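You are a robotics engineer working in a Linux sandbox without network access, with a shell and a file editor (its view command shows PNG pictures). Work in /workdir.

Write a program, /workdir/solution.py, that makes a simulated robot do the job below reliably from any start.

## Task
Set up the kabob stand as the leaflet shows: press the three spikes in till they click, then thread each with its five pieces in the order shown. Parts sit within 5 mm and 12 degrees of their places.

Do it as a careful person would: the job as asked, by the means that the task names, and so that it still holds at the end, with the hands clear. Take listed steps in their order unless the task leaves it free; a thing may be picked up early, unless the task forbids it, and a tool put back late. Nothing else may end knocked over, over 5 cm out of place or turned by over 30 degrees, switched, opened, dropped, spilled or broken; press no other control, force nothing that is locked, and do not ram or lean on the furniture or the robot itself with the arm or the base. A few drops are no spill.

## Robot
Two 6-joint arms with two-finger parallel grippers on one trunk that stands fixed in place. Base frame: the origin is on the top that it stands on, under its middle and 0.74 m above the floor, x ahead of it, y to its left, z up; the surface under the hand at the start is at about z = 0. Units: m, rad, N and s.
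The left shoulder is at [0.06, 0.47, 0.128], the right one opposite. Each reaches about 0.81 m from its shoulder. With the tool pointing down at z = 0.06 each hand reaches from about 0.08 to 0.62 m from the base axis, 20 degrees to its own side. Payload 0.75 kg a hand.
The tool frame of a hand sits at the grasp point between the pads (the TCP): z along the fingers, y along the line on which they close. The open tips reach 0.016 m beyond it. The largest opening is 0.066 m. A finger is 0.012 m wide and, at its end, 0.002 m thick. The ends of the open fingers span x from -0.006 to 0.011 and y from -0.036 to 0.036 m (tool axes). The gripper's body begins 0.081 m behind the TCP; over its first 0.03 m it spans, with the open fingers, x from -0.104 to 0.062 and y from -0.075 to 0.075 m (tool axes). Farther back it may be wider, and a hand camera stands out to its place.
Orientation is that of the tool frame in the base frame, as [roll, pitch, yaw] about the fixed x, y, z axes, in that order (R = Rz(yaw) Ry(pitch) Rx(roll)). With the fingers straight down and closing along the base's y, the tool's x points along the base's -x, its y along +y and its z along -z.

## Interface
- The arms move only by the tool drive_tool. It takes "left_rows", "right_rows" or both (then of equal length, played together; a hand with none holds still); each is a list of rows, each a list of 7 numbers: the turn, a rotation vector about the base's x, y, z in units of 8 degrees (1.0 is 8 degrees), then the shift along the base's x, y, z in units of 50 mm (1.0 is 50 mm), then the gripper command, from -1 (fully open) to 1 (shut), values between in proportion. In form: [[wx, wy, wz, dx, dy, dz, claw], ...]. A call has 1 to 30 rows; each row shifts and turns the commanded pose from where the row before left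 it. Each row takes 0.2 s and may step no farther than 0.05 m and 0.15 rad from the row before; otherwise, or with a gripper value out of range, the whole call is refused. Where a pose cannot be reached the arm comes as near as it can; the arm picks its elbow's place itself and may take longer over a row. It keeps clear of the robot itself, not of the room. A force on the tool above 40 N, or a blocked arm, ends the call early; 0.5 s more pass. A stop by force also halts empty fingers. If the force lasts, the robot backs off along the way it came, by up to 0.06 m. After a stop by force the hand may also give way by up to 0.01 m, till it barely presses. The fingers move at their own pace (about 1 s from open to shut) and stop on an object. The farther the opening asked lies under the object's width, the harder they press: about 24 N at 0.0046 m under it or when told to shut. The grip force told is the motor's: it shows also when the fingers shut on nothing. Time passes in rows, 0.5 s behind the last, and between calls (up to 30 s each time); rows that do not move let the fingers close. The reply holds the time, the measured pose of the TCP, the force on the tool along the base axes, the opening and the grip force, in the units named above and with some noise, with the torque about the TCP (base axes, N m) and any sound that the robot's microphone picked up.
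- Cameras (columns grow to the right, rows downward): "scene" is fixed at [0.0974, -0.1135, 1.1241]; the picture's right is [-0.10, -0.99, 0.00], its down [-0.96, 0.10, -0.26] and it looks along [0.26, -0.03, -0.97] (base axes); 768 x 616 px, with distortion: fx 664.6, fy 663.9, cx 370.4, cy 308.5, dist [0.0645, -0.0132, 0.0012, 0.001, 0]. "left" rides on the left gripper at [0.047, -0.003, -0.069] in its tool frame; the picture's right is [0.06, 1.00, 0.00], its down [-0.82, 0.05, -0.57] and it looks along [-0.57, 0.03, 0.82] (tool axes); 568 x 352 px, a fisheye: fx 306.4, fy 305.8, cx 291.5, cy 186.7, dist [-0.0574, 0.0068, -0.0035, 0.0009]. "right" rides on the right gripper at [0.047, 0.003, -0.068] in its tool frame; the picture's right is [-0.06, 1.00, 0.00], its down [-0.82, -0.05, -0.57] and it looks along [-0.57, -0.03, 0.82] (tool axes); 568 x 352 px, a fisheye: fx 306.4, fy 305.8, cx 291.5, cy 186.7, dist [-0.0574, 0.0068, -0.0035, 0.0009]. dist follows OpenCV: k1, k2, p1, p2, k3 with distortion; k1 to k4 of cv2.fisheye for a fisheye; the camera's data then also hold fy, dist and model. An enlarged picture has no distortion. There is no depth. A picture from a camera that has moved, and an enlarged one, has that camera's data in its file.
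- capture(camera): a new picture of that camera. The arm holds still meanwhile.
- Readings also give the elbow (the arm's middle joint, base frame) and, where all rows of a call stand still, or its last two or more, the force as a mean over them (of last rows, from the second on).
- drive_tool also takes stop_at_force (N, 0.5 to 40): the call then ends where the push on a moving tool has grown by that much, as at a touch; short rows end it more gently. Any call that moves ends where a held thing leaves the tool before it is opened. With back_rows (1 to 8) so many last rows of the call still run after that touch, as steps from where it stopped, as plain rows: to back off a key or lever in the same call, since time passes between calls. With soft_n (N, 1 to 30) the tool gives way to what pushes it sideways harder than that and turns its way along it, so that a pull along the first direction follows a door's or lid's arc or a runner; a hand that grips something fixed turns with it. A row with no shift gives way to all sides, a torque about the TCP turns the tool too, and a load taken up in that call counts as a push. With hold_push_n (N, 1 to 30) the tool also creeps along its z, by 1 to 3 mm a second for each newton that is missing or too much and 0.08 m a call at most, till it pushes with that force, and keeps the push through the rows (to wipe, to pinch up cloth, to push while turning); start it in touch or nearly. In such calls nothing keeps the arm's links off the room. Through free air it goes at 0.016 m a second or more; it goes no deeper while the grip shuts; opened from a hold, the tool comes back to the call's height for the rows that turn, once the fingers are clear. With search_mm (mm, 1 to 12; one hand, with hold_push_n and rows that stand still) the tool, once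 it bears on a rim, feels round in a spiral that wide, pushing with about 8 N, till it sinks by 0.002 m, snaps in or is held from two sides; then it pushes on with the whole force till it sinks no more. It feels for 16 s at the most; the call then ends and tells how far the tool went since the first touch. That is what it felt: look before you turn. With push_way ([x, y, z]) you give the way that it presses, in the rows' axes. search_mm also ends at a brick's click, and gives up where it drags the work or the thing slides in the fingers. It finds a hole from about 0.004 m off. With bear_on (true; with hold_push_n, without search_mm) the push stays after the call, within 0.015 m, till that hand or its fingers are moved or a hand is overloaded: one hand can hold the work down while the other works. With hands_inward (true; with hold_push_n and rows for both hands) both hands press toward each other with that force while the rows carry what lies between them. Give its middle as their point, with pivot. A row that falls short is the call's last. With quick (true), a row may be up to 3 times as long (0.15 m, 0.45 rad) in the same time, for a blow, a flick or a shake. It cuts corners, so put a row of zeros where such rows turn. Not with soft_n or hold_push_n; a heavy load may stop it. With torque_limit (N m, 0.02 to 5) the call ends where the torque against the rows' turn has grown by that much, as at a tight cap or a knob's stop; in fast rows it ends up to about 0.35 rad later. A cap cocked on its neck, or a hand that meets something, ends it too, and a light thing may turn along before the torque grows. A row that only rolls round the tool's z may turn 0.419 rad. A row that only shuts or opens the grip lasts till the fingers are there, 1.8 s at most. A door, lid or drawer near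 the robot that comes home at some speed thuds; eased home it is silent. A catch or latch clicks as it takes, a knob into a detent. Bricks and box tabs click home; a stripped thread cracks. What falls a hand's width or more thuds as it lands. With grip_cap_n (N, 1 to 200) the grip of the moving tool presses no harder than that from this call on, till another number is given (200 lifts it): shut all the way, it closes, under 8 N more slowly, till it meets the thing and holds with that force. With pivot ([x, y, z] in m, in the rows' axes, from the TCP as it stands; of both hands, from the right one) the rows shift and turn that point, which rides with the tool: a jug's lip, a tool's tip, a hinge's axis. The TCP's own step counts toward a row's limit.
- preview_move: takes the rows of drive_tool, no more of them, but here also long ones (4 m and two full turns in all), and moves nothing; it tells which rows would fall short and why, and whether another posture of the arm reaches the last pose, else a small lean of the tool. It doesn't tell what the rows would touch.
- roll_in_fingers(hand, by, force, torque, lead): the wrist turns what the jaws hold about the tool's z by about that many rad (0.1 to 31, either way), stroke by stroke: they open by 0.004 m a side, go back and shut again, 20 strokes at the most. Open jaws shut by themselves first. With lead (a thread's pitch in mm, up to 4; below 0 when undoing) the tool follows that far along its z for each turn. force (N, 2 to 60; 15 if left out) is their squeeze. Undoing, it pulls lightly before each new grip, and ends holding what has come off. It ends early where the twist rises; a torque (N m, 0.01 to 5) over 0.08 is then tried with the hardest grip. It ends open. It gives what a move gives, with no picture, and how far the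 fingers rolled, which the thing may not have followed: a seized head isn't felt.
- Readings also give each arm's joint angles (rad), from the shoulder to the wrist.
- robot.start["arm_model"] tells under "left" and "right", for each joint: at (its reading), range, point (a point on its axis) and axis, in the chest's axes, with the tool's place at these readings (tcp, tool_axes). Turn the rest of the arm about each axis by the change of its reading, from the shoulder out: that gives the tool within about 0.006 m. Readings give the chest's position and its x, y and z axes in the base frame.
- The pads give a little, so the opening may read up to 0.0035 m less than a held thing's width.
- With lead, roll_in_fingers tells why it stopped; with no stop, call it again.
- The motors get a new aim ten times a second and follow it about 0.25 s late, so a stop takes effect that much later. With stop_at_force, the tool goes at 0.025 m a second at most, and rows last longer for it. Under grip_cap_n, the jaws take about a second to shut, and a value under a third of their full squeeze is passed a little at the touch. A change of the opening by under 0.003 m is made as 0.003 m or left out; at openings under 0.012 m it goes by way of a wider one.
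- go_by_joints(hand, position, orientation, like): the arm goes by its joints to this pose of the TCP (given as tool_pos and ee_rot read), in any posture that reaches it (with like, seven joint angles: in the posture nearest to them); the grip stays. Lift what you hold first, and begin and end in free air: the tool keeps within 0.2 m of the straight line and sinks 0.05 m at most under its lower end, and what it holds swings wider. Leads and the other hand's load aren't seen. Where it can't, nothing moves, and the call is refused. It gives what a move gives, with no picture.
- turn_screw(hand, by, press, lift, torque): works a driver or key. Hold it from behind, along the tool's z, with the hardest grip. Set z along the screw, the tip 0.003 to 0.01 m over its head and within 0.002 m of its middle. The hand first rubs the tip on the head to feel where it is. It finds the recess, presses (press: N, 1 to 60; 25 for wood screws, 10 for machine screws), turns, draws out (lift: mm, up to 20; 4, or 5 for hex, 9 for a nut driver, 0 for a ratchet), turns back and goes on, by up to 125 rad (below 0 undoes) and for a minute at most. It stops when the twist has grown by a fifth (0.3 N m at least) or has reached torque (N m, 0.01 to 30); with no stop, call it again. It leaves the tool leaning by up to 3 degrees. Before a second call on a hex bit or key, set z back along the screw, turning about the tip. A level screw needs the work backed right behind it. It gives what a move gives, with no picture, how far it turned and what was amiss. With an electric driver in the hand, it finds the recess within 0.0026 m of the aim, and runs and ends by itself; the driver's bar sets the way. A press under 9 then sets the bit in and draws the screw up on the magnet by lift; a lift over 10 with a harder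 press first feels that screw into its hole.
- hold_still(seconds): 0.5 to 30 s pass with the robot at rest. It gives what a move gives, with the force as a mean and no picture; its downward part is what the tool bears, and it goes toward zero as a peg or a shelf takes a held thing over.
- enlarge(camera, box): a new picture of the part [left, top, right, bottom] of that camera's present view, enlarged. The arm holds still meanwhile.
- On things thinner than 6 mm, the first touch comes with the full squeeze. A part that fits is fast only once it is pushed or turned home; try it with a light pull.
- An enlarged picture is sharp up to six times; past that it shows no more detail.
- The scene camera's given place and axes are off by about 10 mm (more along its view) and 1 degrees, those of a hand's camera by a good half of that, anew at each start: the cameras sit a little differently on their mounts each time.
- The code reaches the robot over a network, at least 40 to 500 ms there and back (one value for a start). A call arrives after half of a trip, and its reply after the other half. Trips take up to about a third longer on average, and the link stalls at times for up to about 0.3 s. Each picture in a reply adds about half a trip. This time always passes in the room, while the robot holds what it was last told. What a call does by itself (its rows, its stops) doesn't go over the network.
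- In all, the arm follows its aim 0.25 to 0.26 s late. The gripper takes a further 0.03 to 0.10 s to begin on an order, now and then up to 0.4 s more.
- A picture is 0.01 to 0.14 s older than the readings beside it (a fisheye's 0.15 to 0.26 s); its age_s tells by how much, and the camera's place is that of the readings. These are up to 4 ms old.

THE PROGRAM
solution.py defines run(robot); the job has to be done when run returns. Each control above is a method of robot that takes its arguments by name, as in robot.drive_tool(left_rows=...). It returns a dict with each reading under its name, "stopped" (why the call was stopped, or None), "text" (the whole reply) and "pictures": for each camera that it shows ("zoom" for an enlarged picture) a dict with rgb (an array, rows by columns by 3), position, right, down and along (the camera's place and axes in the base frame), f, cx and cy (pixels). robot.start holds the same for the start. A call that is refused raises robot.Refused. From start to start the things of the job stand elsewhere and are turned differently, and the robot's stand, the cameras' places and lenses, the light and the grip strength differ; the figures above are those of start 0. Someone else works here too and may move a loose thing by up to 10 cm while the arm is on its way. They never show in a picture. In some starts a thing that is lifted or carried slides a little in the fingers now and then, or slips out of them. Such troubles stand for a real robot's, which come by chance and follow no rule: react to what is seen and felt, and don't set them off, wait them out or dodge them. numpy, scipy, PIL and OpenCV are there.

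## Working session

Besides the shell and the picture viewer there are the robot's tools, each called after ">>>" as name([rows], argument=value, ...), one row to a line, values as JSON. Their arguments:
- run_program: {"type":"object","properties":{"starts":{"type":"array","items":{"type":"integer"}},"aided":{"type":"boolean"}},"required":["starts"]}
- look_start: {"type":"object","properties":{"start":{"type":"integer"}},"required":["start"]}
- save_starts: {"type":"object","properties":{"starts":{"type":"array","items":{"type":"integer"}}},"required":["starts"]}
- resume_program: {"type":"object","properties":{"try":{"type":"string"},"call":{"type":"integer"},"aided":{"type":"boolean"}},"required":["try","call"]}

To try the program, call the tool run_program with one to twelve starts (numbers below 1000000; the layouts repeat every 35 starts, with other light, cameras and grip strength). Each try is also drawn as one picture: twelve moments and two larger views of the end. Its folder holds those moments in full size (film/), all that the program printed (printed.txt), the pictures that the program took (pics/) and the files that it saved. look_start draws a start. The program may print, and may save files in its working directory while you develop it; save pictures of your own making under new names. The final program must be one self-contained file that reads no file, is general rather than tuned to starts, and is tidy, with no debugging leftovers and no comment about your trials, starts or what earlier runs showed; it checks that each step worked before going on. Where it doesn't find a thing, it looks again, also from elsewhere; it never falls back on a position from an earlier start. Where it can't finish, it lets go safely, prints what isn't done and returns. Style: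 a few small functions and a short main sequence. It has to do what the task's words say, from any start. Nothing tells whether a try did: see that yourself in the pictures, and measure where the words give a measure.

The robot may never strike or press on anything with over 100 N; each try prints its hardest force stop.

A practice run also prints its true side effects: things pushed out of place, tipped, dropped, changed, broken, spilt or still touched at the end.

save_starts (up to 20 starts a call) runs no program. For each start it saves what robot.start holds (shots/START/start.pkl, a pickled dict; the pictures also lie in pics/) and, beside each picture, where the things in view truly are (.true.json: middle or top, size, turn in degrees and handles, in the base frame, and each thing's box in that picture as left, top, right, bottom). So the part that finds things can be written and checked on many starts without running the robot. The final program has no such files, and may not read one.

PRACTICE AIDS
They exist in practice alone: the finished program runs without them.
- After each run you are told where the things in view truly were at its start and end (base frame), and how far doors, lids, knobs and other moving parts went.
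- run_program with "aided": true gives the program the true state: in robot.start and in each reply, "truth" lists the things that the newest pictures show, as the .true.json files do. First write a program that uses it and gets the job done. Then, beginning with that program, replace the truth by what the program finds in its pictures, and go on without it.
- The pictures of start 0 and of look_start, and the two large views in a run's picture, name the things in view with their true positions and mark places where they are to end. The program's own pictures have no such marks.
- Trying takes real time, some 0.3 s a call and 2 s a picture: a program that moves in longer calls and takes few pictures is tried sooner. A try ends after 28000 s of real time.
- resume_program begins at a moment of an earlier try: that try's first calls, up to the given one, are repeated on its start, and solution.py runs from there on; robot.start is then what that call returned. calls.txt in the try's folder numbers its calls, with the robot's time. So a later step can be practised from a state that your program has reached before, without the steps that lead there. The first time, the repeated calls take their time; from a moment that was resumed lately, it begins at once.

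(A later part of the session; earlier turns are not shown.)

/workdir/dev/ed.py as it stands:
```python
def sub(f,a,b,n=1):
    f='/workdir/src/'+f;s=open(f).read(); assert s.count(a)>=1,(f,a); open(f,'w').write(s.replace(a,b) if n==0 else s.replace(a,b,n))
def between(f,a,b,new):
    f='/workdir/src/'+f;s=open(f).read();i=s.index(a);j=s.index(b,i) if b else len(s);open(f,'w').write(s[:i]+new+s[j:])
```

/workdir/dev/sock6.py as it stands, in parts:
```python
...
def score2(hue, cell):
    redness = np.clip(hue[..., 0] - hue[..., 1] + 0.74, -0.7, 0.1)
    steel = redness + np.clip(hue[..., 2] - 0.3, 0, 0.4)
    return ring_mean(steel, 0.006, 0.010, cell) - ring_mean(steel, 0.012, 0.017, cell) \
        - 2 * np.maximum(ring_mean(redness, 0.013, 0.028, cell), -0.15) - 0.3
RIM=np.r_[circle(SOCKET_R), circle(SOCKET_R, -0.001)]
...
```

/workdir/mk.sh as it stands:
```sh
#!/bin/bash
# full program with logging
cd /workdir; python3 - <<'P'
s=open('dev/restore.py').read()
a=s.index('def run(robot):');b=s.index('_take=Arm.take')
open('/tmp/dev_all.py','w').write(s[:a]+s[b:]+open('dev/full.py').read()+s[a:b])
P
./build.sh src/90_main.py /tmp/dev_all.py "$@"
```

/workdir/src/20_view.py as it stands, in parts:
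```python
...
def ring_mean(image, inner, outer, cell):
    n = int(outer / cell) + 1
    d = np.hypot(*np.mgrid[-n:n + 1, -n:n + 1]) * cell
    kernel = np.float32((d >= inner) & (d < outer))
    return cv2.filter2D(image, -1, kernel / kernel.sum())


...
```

```bash
cd /workdir && python3 - <<'P'
import sys; sys.path.insert(0,'dev')
from ed import *
sub('20_view.py','''    return ring_mean(redness, 0.006, 0.010, cell) - ring_mean(redness, 0.012, 0.017, cell) \\
''','''    steel = redness + np.clip(hue[..., 2] - 0.3, 0, 0.4)
    return ring_mean(steel, 0.006, 0.010, cell) - ring_mean(steel, 0.012, 0.017, cell) \\
''')
P
grep -n "steel" src/20_view.py; ./mk.sh; cat src/05_dbg.py src/10_geometry.py src/25_spike.py src/26_pieces.py src/27_leaflet.py
```

```text
162:    steel = redness + np.clip(hue[..., 2] - 0.3, 0, 0.4)
163:    return ring_mean(steel, 0.006, 0.010, cell) - ring_mean(steel, 0.012, 0.017, cell) \
import pickle
def dbg(*a): print(*a, flush=True)
from collections import namedtuple
from copy import copy
from itertools import islice, product

import cv2
import numpy as np
from numpy.linalg import inv, norm
from scipy.optimize import least_squares
from scipy.spatial.transform import Rotation

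UP = np.array([0.0, 0.0, 1.0])
SOCKET_Z, SOCKET_R, SOCKET_GAP = 0.026, 0.0109, 0.08
PAN_SIZE, SEATED_Z = (0.26, 0.13, 0.022), 0.029
COLLAR_R, SHAFT_R, SPIKE_LENGTH, FOOT_R, FOOT_LENGTH = 0.013, 0.003, 0.148, 0.004, 0.0225
RACK_GAP, RACK_Z = 0.07, 0.036
OPEN, FINGER_END, HAND_LENGTH = 0.066, 0.016, 0.2
LEAFLET_SIZE, LEAFLET_LEAN = (0.43, 0.31), 0.49
LINK, REACH, TRAVEL_X, TRAVEL_Z = 0.303, 0.595, 0.55, 0.245


class Trouble(Exception):
    """A step did not work."""


# ---------------------------------------------------------------- geometry

def unit(v):
    return v / np.maximum(norm(v, axis=-1, keepdims=True), 1e-9)


def wrap(angle, period=2 * np.pi):
    return (angle + period / 2) % period - period / 2


def bearing(v):
    return np.arctan2(v[1], v[0])


def level(angle):
    return np.array([np.cos(angle), np.sin(angle), 0.0])


def pose(p=(0, 0, 0), R=np.eye(3)):
    T = np.eye(4)
    T[:3, :3], T[:3, 3] = R, p
    return T


def turn(vector):
    return cv2.Rodrigues(np.array(vector, float))[0]


def turn_between(A, B):
    """Rotation vector that takes the axes of pose A to those of pose B."""
    return Rotation.from_matrix(B[:3, :3] @ A[:3, :3].T).as_rotvec()


def hinge(point, vector):
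    return pose(point - turn(vector) @ point, turn(vector))


def at(T, points):
    return np.asarray(points) @ T[:3, :3].T + T[:3, 3]


def nudged(T, x):
    return pose(T[:3, 3] + x[:3], turn(x[3:]) @ T[:3, :3])


def moved(T, shift):
    return pose(shift) @ T


def attitude(heading, tilt, roll=0.0):
    """Tool axes with the fingers leaning from straight down toward the heading."""
    return Rotation.from_euler("ZYX", [heading, -tilt, roll]).as_matrix() @ np.diag([-1.0, 1, -1])


def angles_of(T):
    return Rotation.from_matrix(T[:3, :3] @ np.diag([-1.0, 1, -1])).as_euler("ZYX") * [1, -1, 1]


def circle(radius, z=0.0, count=48):
    a = np.arange(count) * 2 * np.pi / count
    return np.c_[radius * np.cos(a), radius * np.sin(a), np.full(count, z)]


def lattice(size, step):
    """Points that fill a box round the origin."""
    return np.array(list(product(*(np.linspace(-s / 2, s / 2, int(np.ceil(s / step)) + 1) for s in size))))




def round_edges(view, T, profile, count):
    """Points on the two flanks of a turned part with this (z, radius) profile, and their normals."""
    side = unit(np.cross(UP, at(inv(T), view.T[:3, 3])))
    z = np.linspace(profile[0][0], profile[-1][0], count)
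    radius = np.interp(z, *np.transpose(profile))
    points, normals = [], []
    for way in (side, -side):
        flank = np.outer(z, UP) + np.outer(radius, way)
        q = view.pixels(at(T, flank))
        normal = unit(np.gradient(q, axis=0)) @ [[0, -1], [1, 0]]
        points.append(flank)
        normals.append(normal * np.sign((normal * (view.pixels(at(T, flank + 0.001 * way)) - q)).sum()))
    return np.concatenate(points), np.concatenate(normals)


def tip_edges(view, T, start=SPIKE_LENGTH - 0.045):
    """A spike's frame lies on top of its collar."""
    shaft = [(start, SHAFT_R), (SPIKE_LENGTH - 0.012, SHAFT_R)]
    point = [(SPIKE_LENGTH - 0.009, 0.75 * SHAFT_R), (SPIKE_LENGTH - 0.002, 0.2 * SHAFT_R)]
    return [(view, view.hue, 0.12, *round_edges(view, T, *part)) for part in ((shaft, 30), (point, 6))]


def spike_edges(view, T, with_foot):
    collars = circle(COLLAR_R), np.r_[circle(COLLAR_R), circle(COLLAR_R, -0.003)]
    parts = [outline(view, T, collar, 40) for collar in collars]
    if with_foot:
        points, normals = outline(view, T, np.r_[circle(FOOT_R, -0.003), circle(FOOT_R, -FOOT_LENGTH)], 40)
        parts.append((points[points[:, 2] < -0.009], normals[points[:, 2] < -0.009]))
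    return [(view, view.hue, 0.12, *part) for part in parts] + tip_edges(view, T, 0.008)


def fit_spike(views, starts, spread=(0.005, 0.04), with_foot=False):
    """The best pose of a spike from these starts, and its agreement with the pictures."""
    return max((fit(lambda T: sum((spike_edges(view, T, with_foot) for view in views), []), start, np.repeat(spread, 3),
                    (0.7 * spread[0], 0.002, 0.001)) for start in starts), key=agreement_of)


def find_spike(view, T, search):
    """The pose of a spike that lies within some distance of T, and the agreement."""
    return fit_spike([view], [moved(T, view.T[:3, :3] @ shift) for shift in lattice((2 * search, 2 * search, 0), 0.005)])


def bars(view):
    """The middle and direction of the clearest long, narrow things that lie on the table."""
    found = []
    for angle in np.arange(0, np.pi, 0.04):
        points = view.target + at(pose(0.015 * UP, turn(angle * UP)), grid(np.zeros(3), 0.24, 0.0015))
        image = cv2.blur(sample(view.hue, view.pixels(points)), (1, 7))
        edge = np.minimum(norm(np.roll(image, 1, 1) - np.roll(image, -1, 1), axis=2), 0.3) * view.shows(points)
        flanks = [np.roll(edge, k, 1) for k in (-2, 2, -6, 6)]
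        score = cv2.blur(np.minimum(*flanks[:2]) - np.maximum(*flanks[2:]), (1, 85))
        found.append((score.max(), points.reshape(-1, 3)[score.argmax()], angle))
    peaks = [bar for k, bar in enumerate(found) if bar[0] >= max(found[k - 1][0], found[(k + 1) % len(found)][0])]
    return [bar[1:] for bar in sorted(peaks, key=lambda bar: -bar[0])[:5]]


def lying_spikes(view):
    """Poses in which a spike may lie in a picture, at several depths."""
    for middle, angle in bars(view):
        ways = [pose(middle, turn(level(angle + np.pi / 2) * way * np.pi / 2)) for way in (1, -1)]
        T, _ = fit_spike([view], [way @ pose(-along * UP) for way in ways for along in np.arange(0.04, 0.12, 0.005)])
        yield from (moved(T, depth * unit(T[:3, 3] - view.T[:3, 3])) for depth in np.arange(-0.021, 0.015, 0.007))


def fit_tip(views, T):
    """How far a standing spike's tip lies from where it was expected, and the agreement. Of like fits the nearer counts."""
    fits = [fit(lambda T: sum((tip_edges(view, T) for view in views), []), moved(T, shift),
                [0.005, 0.005, 0.003] + [0.002] * 3, (0.003, 0.002, 0.001)) for shift in lattice((0.02, 0.02, 0), 0.004)]
    found, agreement = max(fits, key=lambda f: f[1] - 15 * norm((f[0] - T)[:2, 3]))
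    return at(found, SPIKE_LENGTH * UP) - at(T, SPIKE_LENGTH * UP), agreement




def wheel(radius, height):
    return np.r_[circle(radius, height / 2), circle(radius, -height / 2)]


def ball(radius, height):
    return np.concatenate([circle(np.sqrt(radius ** 2 - z ** 2), z, 32) for z in np.linspace(-0.5, 0.5, 11) * height])


BODY = {"zucchini": wheel(0.021, 0.02), "onion": wheel(0.02, 0.017), "meatball": ball(0.019, 0.032),
        "tomato": ball(0.0175, 0.029), "paneer": lattice((0.029, 0.029, 0.025), 1)}
BALLS = ("meatball", "tomato")
SQUASH = 0.87  # share of its width that a meatball keeps in the grip
# per kind: typical colours (see colours()) relative to the worktop, each with its spread; pale ones bleach in bright light
TINTS = {"zucchini": [(-0.24, -0.2, 0.3, 0.09, 0.17, 0.55), (-0.45, -0.35, -0.8, 0.12, 0.2, 0.6),
                      (-0.32, 0.1, 0.72, 0.05, 0.15, 0.3)],
         "onion": [(-0.1, 0.43, 0.3, 0.09, 0.08, 0.5), (0.4, 0.6, -0.8, 0.25, 0.15, 0.6),
                   (-0.22, 0.5, 0.72, 0.08, 0.07, 0.3)],
         "meatball": [(0.28, 0.19, -0.25, 0.13, 0.11, 0.5)],
         "tomato": [(0.05, -0.9, -0.2, 0.13, 0.35, 0.7), (-0.2, -0.35, 0.45, 0.09, 0.2, 0.3)],
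         "paneer": [(-0.22, 0.23, 0.5, 0.06, 0.08, 0.4), (-0.14, 0.12, 0.25, 0.045, 0.05, 0.3),
                    (-0.29, 0.37, 0.7, 0.05, 0.06, 0.3), (-0.41, 0.2, 0.6, 0.06, 0.13, 0.25)],
         "paper": [(-0.22, 0.25, 0.3, 0.08, 0.1, 0.5), (-0.29, 0.37, 0.7, 0.05, 0.06, 0.3)]}


def half_height(kind):
    return BODY[kind][:, 2].max()


def likeness(hue, kind):
    hue = np.maximum(hue, np.float32([-9, -0.9, -9]))
    return np.max([np.exp(-0.35 * (((hue - t[:3]) / t[3:]) ** 2).sum(-1)) for t in np.float32(TINTS[kind])], 0)


def blobs(view, kind, middle, half):
    """Places on the table where a patch of a piece's size has its colour."""
    cell = 0.0025
    points = grid(np.r_[middle[:2], half_height(kind) + 0.007], half, cell)
    seen = np.float32(view.shows(points) & (unit(view.T[:3, 3] - points)[..., 2] > 0.55))
    like = likeness(sample(view.hue, view.pixels(points)), kind) * seen
    inner, outer = (ring_mean(like, *ring, cell) / np.maximum(ring_mean(seen, *ring, cell), 0.7)
                    for ring in ((0, 0.016), (0.028, 0.036)))
    score = inner - outer
    peaks = (score == cv2.dilate(score, np.ones((15, 15)))) & (score > 0.15) & (ring_mean(seen, 0, 0.022, cell) > 0.7)
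    return points[peaks][np.argsort(-score[peaks])[:6]]


def piece_edges(view, kind, T, squash=np.eye(3)):
    """A piece's outline and the outlines of its flat faces that the camera sees."""
    body, eye = BODY[kind] @ T[:3, :3].T @ squash @ T[:3, :3], at(inv(T), view.T[:3, 3])
    if kind == "meatball" and squash[1, 1] == 1:
        return [(view, view.hue[..., 0] + view.hue[..., 1], 0.12, *outline(view, T, body, 60))]
    parts = [(body, 60)]
    for axis in {"paneer": (0, 1, 2), "zucchini": (2,), "onion": (2,)}.get(kind, ()):
        end = body[:, axis].max() * np.sign(eye[axis])
        if abs(unit(eye - np.eye(3)[axis] * end)[axis]) > 0.2 and abs(eye[axis]) > abs(end):
            parts.append((body[abs(body[:, axis] - end) < 0.001], 24))
    return [(view, view.edgy, 0.1, *outline(view, T, *part)) for part in parts]


def hole_darkness(view, kind, place, attitudes, squash=np.eye(3)):
    """For each attitude, how much darker than its rim the near end of the hole shows in green light."""
    facing = attitudes[:, :, 2] @ unit(view.T[:3, 3] - place)
    rings = np.r_[circle(0.001, 0, 8), circle(0.0025, 0, 16), circle(0.0075, 0, 24)] + half_height(kind) * UP
    rings = rings - np.outer(facing ** 2, np.arange(48) < 24)[..., None] * 0.003 * (kind in BALLS) * UP
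    points = place + rings @ attitudes.transpose(0, 2, 1) @ squash * np.sign(facing)[:, None, None]
    light = sample(view.hue, view.pixels(points)) @ [-1 / 3, -1 / 3, 1]
    darkness = np.percentile(light[:, 24:], 25, axis=1) - np.sort(light[:, :24])[:, 6:].mean(1)
    return darkness * (abs(facing) > 0.35) * (view.shows(points).mean(1) > 0.7)


def spread_axes(count):
    """Attitudes whose z axes are spread evenly over the upper half of a sphere."""
    return np.array([turn(level(2.4 * i) * np.arccos(1 - i / count)) for i in range(count)])


def fit_piece(views, kind, start, spread):
    """A piece's pose near a first guess, and how well that agrees with the pictures (0 to 1)."""
    T, share = fit(lambda T: sum((piece_edges(view, kind, T) for view in views), []), start, np.repeat(spread, 3),
                   (0.006, 0.004, 0.002, 0.001))
    inside = at(T, np.multiply.outer((0.4, 0.6, 0.8), BODY[kind][::len(BODY[kind]) // 8 + 1]))
    return T, share * min(np.mean([likeness(sample(view.hue, view.pixels(inside)), kind) for view in views]) / 0.25, 1)


def best_fit(views, kind, starts, spread=(0.015, 0.3)):
    """Of several fits the likeliest: with a dark hole, upright rather than not, and not sunk into the table."""
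    def merit(found):
        T, agreement = found
        darkness = max(hole_darkness(view, kind, T[:3, 3], T[None, :3, :3])[0] for view in views)
        sunk = max(-0.004 - at(T, BODY[kind])[:, 2].min(), 0)
        return agreement + 0.3 * np.clip(darkness, 0, 0.4) + 0.04 * (abs(T[2, 2]) > 0.99) - 15 * sunk

    return max((fit_piece(views, kind, start, spread) for start in starts), key=merit)


def upright_guesses(view, kind, place):
    yaws = (0, 0.5, 1) if kind == "paneer" else (0,)
    ray = view.pixels(place)
    return [pose(view.on_level(ray, half_height(kind) + z), turn(UP * a)) for a in yaws for z in (0, 0.012)]


def turn_to_hole(view, kind, T):
    """A ball's pose with its axis through the darkest spot, and how dark that is."""
    attitudes = spread_axes(1500)
    darkness = hole_darkness(view, kind, T[:3, 3], attitudes)
    return pose(T[:3, 3], attitudes[darkness.argmax()]), darkness.max()


def pose_of_piece(views, kind, place):
    """Search for the way a piece lies; gives its pose and its agreement with the pictures."""
    T, agreement = best_fit(views, kind, upright_guesses(views[-1], kind, place))
    if agreement < 0.9:
        turned = [pose(T[:3, 3], R @ turn(UP * a)) for R in spread_axes(16) for a in (0, 0.8)[:1 + (kind == "paneer")]]
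        T, agreement = best_fit(views, kind, [T] + turned + upright_guesses(views[-1], kind, T[:3, 3]))
    if kind == "paneer":
        return best_fit(views, kind, [pose(T[:3, 3], np.roll(T[:3, :3], k, 1)) for k in range(3)])
    return T, agreement


def leaflet_points(place, across, up):
    """Points of the leaflet that stands at (x, y, turn), given along its foot and up its slope."""
    slope = level(place[2]) * np.sin(LEAFLET_LEAN) + UP * np.cos(LEAFLET_LEAN)
    return np.r_[place[:2], 0] + np.outer(across, level(place[2] + np.pi / 2)) + np.outer(up, slope)


def find_leaflet(views, pan):
    """The place at which the leaflet's outline has paper inside it and none outside."""
    s, half = np.linspace(-1, 1, 9), LEAFLET_SIZE[0] / 2
    up = (s + 1.1) * 0.35 * LEAFLET_SIZE[1]
    borders = [(np.r_[s * (half - 0.02), [half + d] * 9, [-half - d] * 9], np.r_[[-d] * 9, up, up]) for d in (-0.006, 0.008)]
    paper = [likeness(view.hue, "paper") for view in views]
    places = grid(np.r_[pan[0] + 0.2, pan[1], 0], 0.25, 0.005)[20:80].reshape(-1, 1, 3)
    best = (-1, None)
    for angle in np.radians(np.arange(-15, 16, 3)):
        inner, outer = (places + leaflet_points([0, 0, angle], *border) for border in borders)
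        score = sum(((sample(image, view.pixels(inner)) - sample(image, view.pixels(outer)))
                     * view.shows(inner) * view.shows(outer)).mean(1) for view, image in zip(views, paper))
        best = max(best, (score.max(), np.r_[places[score.argmax(), 0, :2], angle]), key=lambda b: b[0])
    return best[1]
```

```bash
cd /workdir && cat src/30_arm.py src/40_calib.py src/50_table.py
```

```text
# ---------------------------------------------------------------- the arms

FINGER = np.array([[0.007, -0.001, 0.017], [-0.007, -0.001, 0.017], [0.007, 0.003, 0.017], [-0.017, -0.001, -0.05],
                   [0.02, -0.001, -0.05], [0.02, 0.04, -0.05], [0.02, 0.06, -0.07], [-0.02, -0.001, -0.08]])


class Arm:
    """One arm, moved and read in true poses: its readings are mended by a fitted error model."""

    def __init__(self, robot, name):
        self.robot, self.name, self.opening, self.clicked = robot, name, OPEN, False
        self.model = robot.start["arm_model"][name]
        self.chest = np.array(robot.start["chest position"])
        self.shoulder = self.chest + self.model["point"][1]
        self.errors = np.zeros(12)  # six joint offsets, then the camera's shift and turn on its mount
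        self.offset = np.zeros(3)  # makes both arms agree on where the pan is
        self.touch = None  # the height at which the last way down met something
        self.failed = []  # tool poses at which a step went wrong
        self.held = None  # the pose, in the tool's axes, of what was gripped last
        self.take(robot.start)
        self.lens = robot.start["pictures"][name]
        self.mount = inv(self.told) @ camera_pose(self.lens)
        self.woods = [wood_colour(self.lens["rgb"])]

    def take(self, reply):
        self.reply = reply
        self.clicked |= any(sound in reply["text"].partition("heard")[2] for sound in ("snap", "click"))
        self.width, self.force = reply[self.name + "_width"], np.array(reply[self.name + "_wrist_force"])
        self.force = np.array(reply.get(self.name + "_mean force", self.force))
        self.told = pose(reply[self.name + "_tool_pos"],
                         Rotation.from_euler("xyz", reply[self.name + "_ee_rot"]).as_matrix())
        self.joints, T = [], np.eye(4)
        for j in (0, 1, 3, 4, 5, 6):
            point, axis = self.chest + self.model["point"][j], np.array(self.model["axis"][j])
            self.joints.append((at(T, point), T[:3, :3] @ axis))
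            T = T @ hinge(point, axis * (reply[self.name + "_joint angles"][j] - self.model["at"][j]))

    def bend(self, joints):
        T = pose(self.offset)
        for (point, axis), error in zip(joints, self.errors):
            T = T @ hinge(point, axis * error)
        return T

    def true_camera(self, joints, told):
        return self.bend(joints) @ told @ pose(self.errors[6:9], turn(self.errors[9:]))

    @property
    def tool(self):
        return self.bend(self.joints) @ self.told

    def enlarge(self, box):
        self.take(self.robot.hold_still(seconds=0.5))  # a picture is older than the readings beside it
        picture = self.robot.enlarge(camera=self.name, box=[float(b) for b in box])["pictures"]["zoom"]
        if box[2] - box[0] > 200 and self.told[2, 3] > 0.22 and self.width > 0.05:
            self.woods.append(wood_colour(picture["rgb"]))
        view = View(picture, np.median(self.woods[-5:], 0))
        view.joints = self.joints
        view.T = self.true_camera(self.joints, view.told)
        for side in (1, -1):
            view.hide(at(self.tool, (FINGER + [0, self.width / 2, 0]) * [1, side, 1]))
        return view

    def look(self, points, margin):
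        """An enlarged picture of these points and a margin (m) round them."""
        X = at(inv(self.true_camera(self.joints, self.told @ self.mount)), np.reshape(points, (-1, 3)))
        off_axis = np.arctan2(norm(X[:, :2], axis=1), X[:, 2])[:, None]
        q = unit(X[:, :2]) * off_axis * self.lens["f"] + [self.lens["cx"], self.lens["cy"]]
        size, pad = np.array(self.lens["rgb"].shape[1::-1]), margin / norm(X, axis=1)[:, None] * self.lens["f"]
        return self.enlarge(np.r_[np.clip((q - pad).min(0), 0, size - 40), np.clip((q + pad).max(0), 40, size)])

    def drive(self, path, pace=0.04, rest=0, **options):
        """Step through these poses, at most `pace` a row. Gives the reason if the robot stopped early."""
        bend, claw = self.bend(self.joints)[:3, :3], float(np.clip(1 - 2 * self.opening / OPEN, -1, 1))
        rows, last = [], self.tool
        for T in path:
            shift, spin, last = T[:3, 3] - last[:3, 3], turn_between(last, T) @ bend, T
            n = int(max(norm(shift) / pace, norm(spin) / min(0.14, 5 * pace))) + 1
            rows += [[*map(float, np.r_[spin / np.radians(8), shift / 0.05] / n), claw]] * n
        rows += [[0.0] * 6 + [claw]] * rest
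        for k in range(0, len(rows), 30):
            self.take(self.robot.drive_tool(**{self.name + "_rows": rows[k:k + 30]}, **options))
            if self.reply["stopped"]:
                return self.reply["stopped"]
        return None

    def unload(self):
        """Give way until the tool presses no harder than the joints' friction tells."""
        for _ in range(4):
            if self.force[2] > 4 or norm(self.force) > 9:
                self.drive([moved(self.tool, self.force * [0.0004, 0.0004, 0.0008])], 0.015, rest=2)

    def settle(self, T, within=0.001, tries=6):
        """Close in on a pose, sideways above all; friction holds the arm back, so it takes some goes."""
        for _ in range(tries):
            miss = norm((T - self.tool)[:3, 3] * [1, 1, min(0.15 + 100 * within, 1)])
            if miss < within and norm(turn_between(self.tool, T)) < 0.012 + 3 * within or self.drive([T], 0.02):
                return

    def lower(self, T, step):
        """Come straight down to a pose in corrected steps. False where something holds the hand up."""
        lost, self.touch = 0.0, None
        while lost < 0.06:
            height = self.tool[2, 3]
            left = height - T[2, 3]
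            if left < 0.001 + 0.06 * min(step, 0.025):
                return True
            down = min(step, left, max(0.7 * left, 0.4 * step))
            stopped = self.drive([moved(T, UP * (left - down))], 0.015)
            short = down - (height - self.tool[2, 3])
            lost += short
            if stopped or self.force[2] > (6 if short > 0.5 * down else 10):
                self.touch = self.tool[2, 3]
                break
        self.unload()
        return False

    def grip(self, opening, cap=None):
        self.opening = opening
        self.drive([], rest=3 if cap else 1, **({"grip_cap_n": cap} if cap else {}))

    def release(self):
        """Open the hand; anything that it still holds is first lowered until it is borne."""
        if self.opening == 0 and self.width > 0.003:
            self.lower(moved(self.tool, (0.03 - self.tool[2, 3]) * UP), 0.025)
        self.grip(OPEN)

    def forearm(self, T):
        """Where elbow and wrist are with the tool at a pose."""
        wrist = at(T, [0, 0, -HAND_LENGTH]) - self.shoulder
        rise = np.arctan2(wrist[2], norm(wrist[:2])) + np.arccos(min(norm(wrist) / (2 * LINK), 1))
        return self.shoulder + [LINK * (level(bearing(wrist)) * np.cos(rise) + UP * np.sin(rise)), wrist]

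    def leeway(self, T):
        """How far (m, roughly) a pose lies within what reach, wrist joints and the room behind the elbow allow."""
        elbow, wrist = self.forearm(T) - self.shoulder
        way, along = level(bearing(wrist)), unit(wrist - elbow)
        sticks_out = (0.98 * elbow @ way - 0.2 * elbow[2]) * way[1] * np.sign(self.shoulder[1])
        x, y, z = along @ T[:3, :3]
        bend, roll = np.arccos(np.clip(z, -1, 1)), abs(np.arctan2(y, -x))
        return min(REACH - norm(wrist), 0.1 - sticks_out, 0.2 * (2.1 - bend), 0.1 * bend ** 2,
                   0.2 * max(2.7 - roll, 0.3 - bend), wrist @ level(bearing(T[:3, 3] - self.shoulder)) - 0.1)

    def polar(self, T):
        d = T[:3, 3] - self.shoulder
        heading, tilt, roll = angles_of(T)
        return np.array([bearing(d), norm(d[:2]), T[2, 3], wrap(heading - bearing(d)), tilt, roll])

    def from_polar(self, x):
        """The pose for polar values, shifted radially and if need be leant until the arm can take it."""
        for ease in np.arange(0, 1.1, 0.1):
            R = attitude(x[0] + x[3] * (1 - ease), x[4] + (0.4 - x[4]) * ease, x[5] * (1 - ease))
            for k in range(60 + int(200 * ease)):
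                T = pose(self.shoulder * [1, 1, 0] + (x[1] + 0.002 * k * (-1) ** k) * level(x[0]) + x[2] * UP, R)
                if self.leeway(T) > 0:
                    return T
        raise Trouble(f"the {self.name} arm cannot take a pose")

    @property
    def safe_z(self):
        return TRAVEL_Z + 0.025 * (self.opening == 0)

    def above(self, T):
        """The pose over T from which the hand may swing anywhere."""
        x = self.polar(T)
        x[1:3] = min(x[1], (TRAVEL_X - self.shoulder[0]) / max(np.cos(x[0]), 0.1)), max(x[2], self.safe_z)
        return self.from_polar(x)

    def swing(self, A, B):
        """Poses on an arc round the shoulder, from A to B."""
        a, b = self.polar(A), self.polar(B)
        n = int(np.max(abs(b - a) / [0.06, 0.035, 0.035, 0.07, 0.1, 0.1])) + 1
        return [self.from_polar(a + (b - a) * k / n) for k in range(1, n + 1)]

    def go(self, T, within=0.02):
        path = self.swing(self.tool, T)
        if self.drive(path, rest=1):
            raise Trouble(f"the {self.name} arm was stopped on its way: {self.reply['stopped']}")
        self.settle(path[-1], within, tries=4)
        if norm((path[-1] - self.tool)[:3, 3]) > 0.05 or norm(turn_between(self.tool, path[-1])) > 0.2:
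            raise Trouble(f"the {self.name} arm does not get where it is sent")

    def rise(self):
        if self.tool[2, 3] < self.safe_z - 0.015:
            self.go(self.above(self.tool), 0.012)

    def travel(self, T, within=0.02):
        self.rise()
        if T[2, 3] < self.safe_z - 0.015:
            self.go(self.above(T), 0.008)
        self.go(T, within)

    def park(self):
        rest = pose([0.25, 0.95 * self.shoulder[1], 0.28], attitude(0, 0))
        if self.opening == 0:
            self.release()
        if norm((self.tool - rest)[:3, 3]) > 0.025:
            self.travel(rest)

    def face(self, target, swing=0.0, back=0.11, z=TRAVEL_Z, spin=0.0):
        """Go to a place from which the target lies in the free part of the camera's picture."""
        d = target - self.shoulder
        wish = np.array([min(norm(d[:2]), 0.62) - back, 0.5 * swing])
        places = product(np.arange(0.15, 0.53, 0.01), np.arange(-0.4, 0.41, 0.05))
        for radius, aside in sorted(places, key=lambda p: norm([p[0], 0.5 * p[1]] - wish)):
            place = self.shoulder * [1, 1, 0] + radius * level(bearing(d) + aside) + z * UP
            ahead = unit(target - place)
            side = unit(np.cross(level(bearing(d)), ahead))
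            T = pose(place, np.c_[np.cross(side, ahead), side, ahead] @ turn(spin * UP) @ turn([0, 0.2, 0]))
            if self.leeway(T) > 0 and place[0] < TRAVEL_X and norm(place[:2]) > 0.17:
                return self.travel(T)
        raise Trouble(f"the {self.name} arm found no place to look from")


def turn_to(arms, arm):
    """Clear the way for one arm."""
    for other in arms:
        if other is not arm:
            other.park()
    return arm


# ---------------------------------------------------------------- calibration

# per view: swing round the shoulder, distance drawn back, height, turn about the line of sight
CALIBRATION_VIEWS = [(0, 0.14, 0.27, 0), (0.25, 0.1, 0.24, 0.8), (0.3, 0.22, 0.3, -0.5), (0, 0.24, 0.24, 0.6),
                     (-0.25, 0.22, 0.3, 0.6), (-0.22, 0.1, 0.24, -0.8), (0, 0.0, 0.29, -0.6), (0, 0.0, 0.235, 0.7)]
FINGER_CORNERS = np.array([[0.006, -0.0335, FINGER_END], [0.006, 0.0335, FINGER_END]])


def socket_row(pan):
    """The three sockets, right to left, of a pan at (x, y, direction of its long side)."""
    return np.r_[pan[:2], SOCKET_Z] + np.outer([-1, 0, 1], level(pan[2])) * SOCKET_GAP


def row_pose(row):
    return np.r_[row.mean(0)[:2], bearing(row[2] - row[0])]


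def finger_corners(arm, views):
    """Pixels of the two finger ends: they stay dark while the background changes."""
    light = cv2.GaussianBlur(np.sort([v.rgb.max(2) for v in views], 0)[-2], (0, 0), 1)
    views[0].T = arm.mount @ pose(arm.errors[6:9], turn(arm.errors[9:]))
    corners, (y, x) = [], np.indices(light.shape)
    for (u, v), inward in zip(views[0].pixels(FINGER_CORNERS), (1, -1)):
        near = np.hypot(x - u, y - v) < 0.016 * views[0].scale(FINGER_CORNERS[0])
        dark = near & (light < np.percentile(light[near], [5, 60]).mean())
        labels = cv2.connectedComponents(cv2.morphologyEx(np.uint8(dark), cv2.MORPH_OPEN, np.ones((3, 3))))[1]
        finger = labels == np.bincount(labels[(labels > 0) & (y > v) & (inward * (x - u) < 0)], minlength=1).argmax()
        ahead = np.where(finger, 0.7 * inward * x - y, -np.inf)
        best = ahead > ahead.max() - 1.5
        corners.append([x[best].mean(), y[best].mean()])
    return np.array(corners)


def solve_errors(arm, sights, fingers, pan, pan_spread):
    """Fit the arm's error model and the pan's place to the sockets and finger ends that were seen."""
    spread = np.r_[[0.015] * 3, [0.04] * 3, [0.006] * 3, [0.008] * 3, pan_spread]

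    def misses(x):
        arm.errors, out = x[:12], [x / spread * 0.4]
        for view, index, q in sights:
            view.T, socket = arm.true_camera(view.joints, view.told), socket_row(pan + x[12:])[index]
            out.append((view.pixels(socket) - q) / view.scale(socket) * 1000)
        for view, q in fingers:
            view.T = arm.mount @ pose(x[6:9], turn(x[9:12]))
            out.append((view.pixels(FINGER_CORNERS) - q).ravel() / view.scale(FINGER_CORNERS[0]) * 2000)
        return np.concatenate(out)

    best = least_squares(misses, np.r_[arm.errors, 0, 0, 0], loss="soft_l1", f_scale=0.5, x_scale=spread)
    if abs(best.x / spread)[:12].max() > 6:
        raise Trouble(f"what the {arm.name} hand sees does not fit the pan's sockets")
    return pan + best.x[12:], abs(misses(best.x)[15:])


def calibrate(arm, pan, pan_spread):
    """Look at the sockets from several sides to learn the arm's errors; gives the pan's mended place."""
    sights, backgrounds, middle = [], [], socket_row(pan)[1]
    for where in CALIBRATION_VIEWS:
        arm.face(middle, *where)
        backgrounds.append(arm.enlarge([110, 90, 470, 250]))
        view = arm.look(socket_row(pan), 0.04 if sights else 0.09)
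        row, score = find_row([view], middle, 0.2, socket_score, SOCKET_GAP, 0.006)
        for index, near in enumerate(row if score > 0.1 else []):
            socket, agreement = fit_socket(view, [near])
            if agreement > 0.7:
                sights.append((view, index, view.pixels(socket)))
        solve_errors(arm, sights, [], pan, pan_spread)
    pan, miss = solve_errors(arm, sights, [(backgrounds[0], finger_corners(arm, backgrounds))], pan, pan_spread)
    dbg(arm.name, len(sights), np.degrees(arm.errors[:6]).round(1), (arm.errors[6:9] * 1000).round(1), np.degrees(arm.errors[9:]).round(1), 'miss', np.percentile(miss[:-4], [50, 80, 100]).round(2), miss[-4:].round(2), pan.round(4))
    if len(sights) < 10 or np.median(miss) > 1:
        raise Trouble(f"the {arm.name} arm could not be calibrated on the pan's sockets")
    return pan


# ---------------------------------------------------------------- what stands where

OUTER, MIDDLE = ("zucchini", "meatball", "onion", "paneer", "tomato"), ("onion", "paneer", "tomato", "zucchini", "meatball")
LAYERS = (OUTER, MIDDLE, OUTER)  # per spike from the bottom up, as on the leaflet
CLOUD = {kind: np.r_[body[::3], body[::6] * [0.5, 0.5, 1], body[:96:3] * [1, 1, 0]] for kind, body in BODY.items()}
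CLOUD["paneer"] = lattice(2 * BODY["paneer"][-1], 0.01)
CLOUD["spike"] = np.concatenate([circle(COLLAR_R, 0, 12)] + [circle(SHAFT_R, z, 4) for z in np.linspace(0, SPIKE_LENGTH, 19)])
# per view: direction inward from the shoulder, distance from it, lean of the hand
SURVEY_VIEWS = [(0.1, 0.2, -0.25), (1.1, 0.22, -0.25), (1.3, 0.28, 0.1), (1.1, 0.42, 0.35), (0.55, 0.42, 0.35),
                (0.7, 0.28, 0.1), (0, 0.28, 0.1), (0, 0.42, 0.35)]
SURVEY_SHIFTS = (0.0, 0.2, -0.1, 0.3, 0.1)  # each further look round is from other places


class Thing:
    """A piece or a spike at its pose, with how clearly it was seen."""

    def __init__(self, kind, T, score=1.0):
        self.kind, self.T, self.score = kind, T, score
        self.seen_by, self.view, self.axis_known = None, None, True

    @property
    def place(self):
        return self.T[:3, 3]

    @property
    def cloud(self):
        return at(self.T, CLOUD[self.kind])


class Table:
    """The pan with what is on it, the loose things, and the fixtures that the hands keep clear of."""

    def __init__(self, arms, pan):
        self.arms, self.pan, self.leaflet, self.rack = arms, pan, None, None
        self.stacks, self.pieces, self.spikes, self.spots = [[], [], []], [], [], []
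        posts = [(np.zeros(3), 0.03, 0.4), (np.zeros(3), 0.06, 0.03)]
        posts += [(arm.shoulder * [1, 1, 0], *size) for arm in arms for size in ((0.105, 0.03), (0.075, 0.18))]
        self.fixtures = np.concatenate([foot + circle(radius, z, 32) for foot, radius, height in posts
                                        for z in np.arange(height, 0, -0.02)])

    def seat(self, index, layer):
        """Where the piece of this layer belongs; layer -1 is the spike."""
        heights = [2 * half_height(kind) for kind in LAYERS[index][:layer + 1]]
        z = SEATED_Z + sum(heights) - sum(heights[-1:]) / 2
        return pose(socket_row(self.pan)[index] + (z - SOCKET_Z) * UP, turn(self.pan[2] * UP))

    def stack(self, index):
        return [Thing(kind, self.seat(index, k - 1)) for k, kind in enumerate(self.stacks[index])]

    def loose(self, kind):
        pieces = [piece for piece in self.pieces if piece.kind == kind]
        if not pieces:
            raise Trouble(f"no loose {kind} is seen")
        return pieces

    def nearest_arm(self, place):
        return min(self.arms, key=lambda arm: norm(arm.shoulder - place))

    def free_holes(self, spike):
        """The holes of rack and pan in which no other spike stands."""
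        holes = [*self.rack, *(self.seat(index, -1)[:3, 3] for index in range(3) if not self.stacks[index])]
        return [hole for hole in holes if all(norm(hole - other.place) > 0.03 for other in self.spikes if other is not spike)]

    def obstacles(self, but=None):
        rim = lattice((*PAN_SIZE[:2], 0), 0.008)
        rim = rim[(abs(rim[:, :2]) > np.array(PAN_SIZE[:2]) / 2 - 0.01).any(1)]
        pan = [at(pose([*self.pan[:2], PAN_SIZE[2]], turn(self.pan[2] * UP)), rim)]
        pan += [socket + circle(0.013, 0, 12) for socket in socket_row(self.pan)]
        things = self.pieces + self.spikes + [thing for index in range(3) for thing in self.stack(index)]
        return np.concatenate([self.fixtures] + pan + [thing.cloud for thing in things if thing is not but])

    def hide_others(self, view):
        """Mask the pieces that are threaded and those that are printed on the leaflet."""
        view.hide(self.leaflet)
        for index in range(3):
            for thing in self.stack(index)[1:]:
                view.hide(thing.cloud)
        return view


def look_round(arms, shift):
    """Pictures of the whole table from both hands."""
    views = []
    for arm in arms:
        turn_to(arms, arm).release()
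        for inward, radius, lean in SURVEY_VIEWS:
            way = -(inward + shift) * np.sign(arm.shoulder[1])
            arm.travel(arm.from_polar([way, radius + 0.1 * shift, 0.29, 0, lean, 0]))
            views.append(arm.enlarge([74, 0, 494, 190]))
    return views


def spot_pieces(view, kind, half):
    """Pieces of a kind in a picture, each as (agreement, pose)."""
    yaws = (0, 0.5, 1) if kind == "paneer" else (0,)
    found = [best_fit([view], kind, [pose(place, turn(UP * yaw)) for yaw in yaws], (0.009, 0.2))
             for place in blobs(view, kind, view.target, half)]
    return [(agreement, pose(view.on_level(view.pixels(T[:3, 3]), half_height(kind) + 0.006), T[:3, :3]))
            for T, agreement in found]


def note_pieces(table, views, half=0.42):
    """Update the loose pieces: of each kind the clearest, as many as are not threaded yet."""
    found = [Thing(kind, T, agreement) for view in map(table.hide_others, views) for kind in BODY
             for agreement, T in spot_pieces(view, kind, half)
             if agreement > 0.3 and norm(table.leaflet - T[:3, 3], axis=1).min() > 0.022]
    for piece in table.pieces:
        if any(view.shows(piece.cloud).all() and norm(piece.place - view.target) < half for view in views):
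            piece.score *= 0.3
    found, table.pieces = found + table.pieces, []
    for piece in sorted(found, key=lambda p: -p.score):
        known = [p.kind for p in table.pieces] + sum(table.stacks, [])
        if known.count(piece.kind) < 3 and all(norm((piece.place - p.place)[:2]) > 0.03 for p in table.pieces):
            table.pieces.append(piece)


def note_fixtures(table, views):
    """Find the leaflet, the rack and its spikes."""
    face = lattice((*LEAFLET_SIZE, 0), 0.014) + [0, LEAFLET_SIZE[1] / 2, 0]
    leaflet = leaflet_points(find_leaflet(views, table.pan), face[:, 0], face[:, 1])
    table.leaflet = leaflet.mean(0) + 0.92 * (leaflet - leaflet.mean(0))
    row, score = find_row(views, np.array([0.15, table.pan[1], RACK_Z]), 0.55, collar_score, RACK_GAP, 0.004)
    if score < 0.15:
        raise Trouble("the rack with the spikes is not seen")
    rack = at(pose(row.mean(0) - 0.003 * UP, turn(row_pose(row)[2] * UP)), lattice((0.21, 0.05, 0), 0.01))
    table.fixtures = np.r_[table.fixtures, leaflet, leaflet[::3] + [0.08, 0, 0], rack]
    table.rack, table.spikes = row, [Thing("spike", pose(place)) for place in row]


def bare_spots(views):
    """Places between the two arms where the worktop itself shows."""
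    spots = lattice((0.3, 0.48, 0), 0.03) + [0.27, 0, 0]
    discs = spots[:, None] + np.r_[circle(0.015, 0, 8), circle(0.035, 0, 16)]
    offs = []
    for view in views:
        off = (sample(colours(view.rgb), view.pixels(discs)) - wood_colour(view.rgb)) * [1, 1, 0.15]
        offs.append(np.where(view.shows(discs), norm(off, axis=2), 1))
    return spots[np.min(offs, 0).max(1) < 0.09]
```

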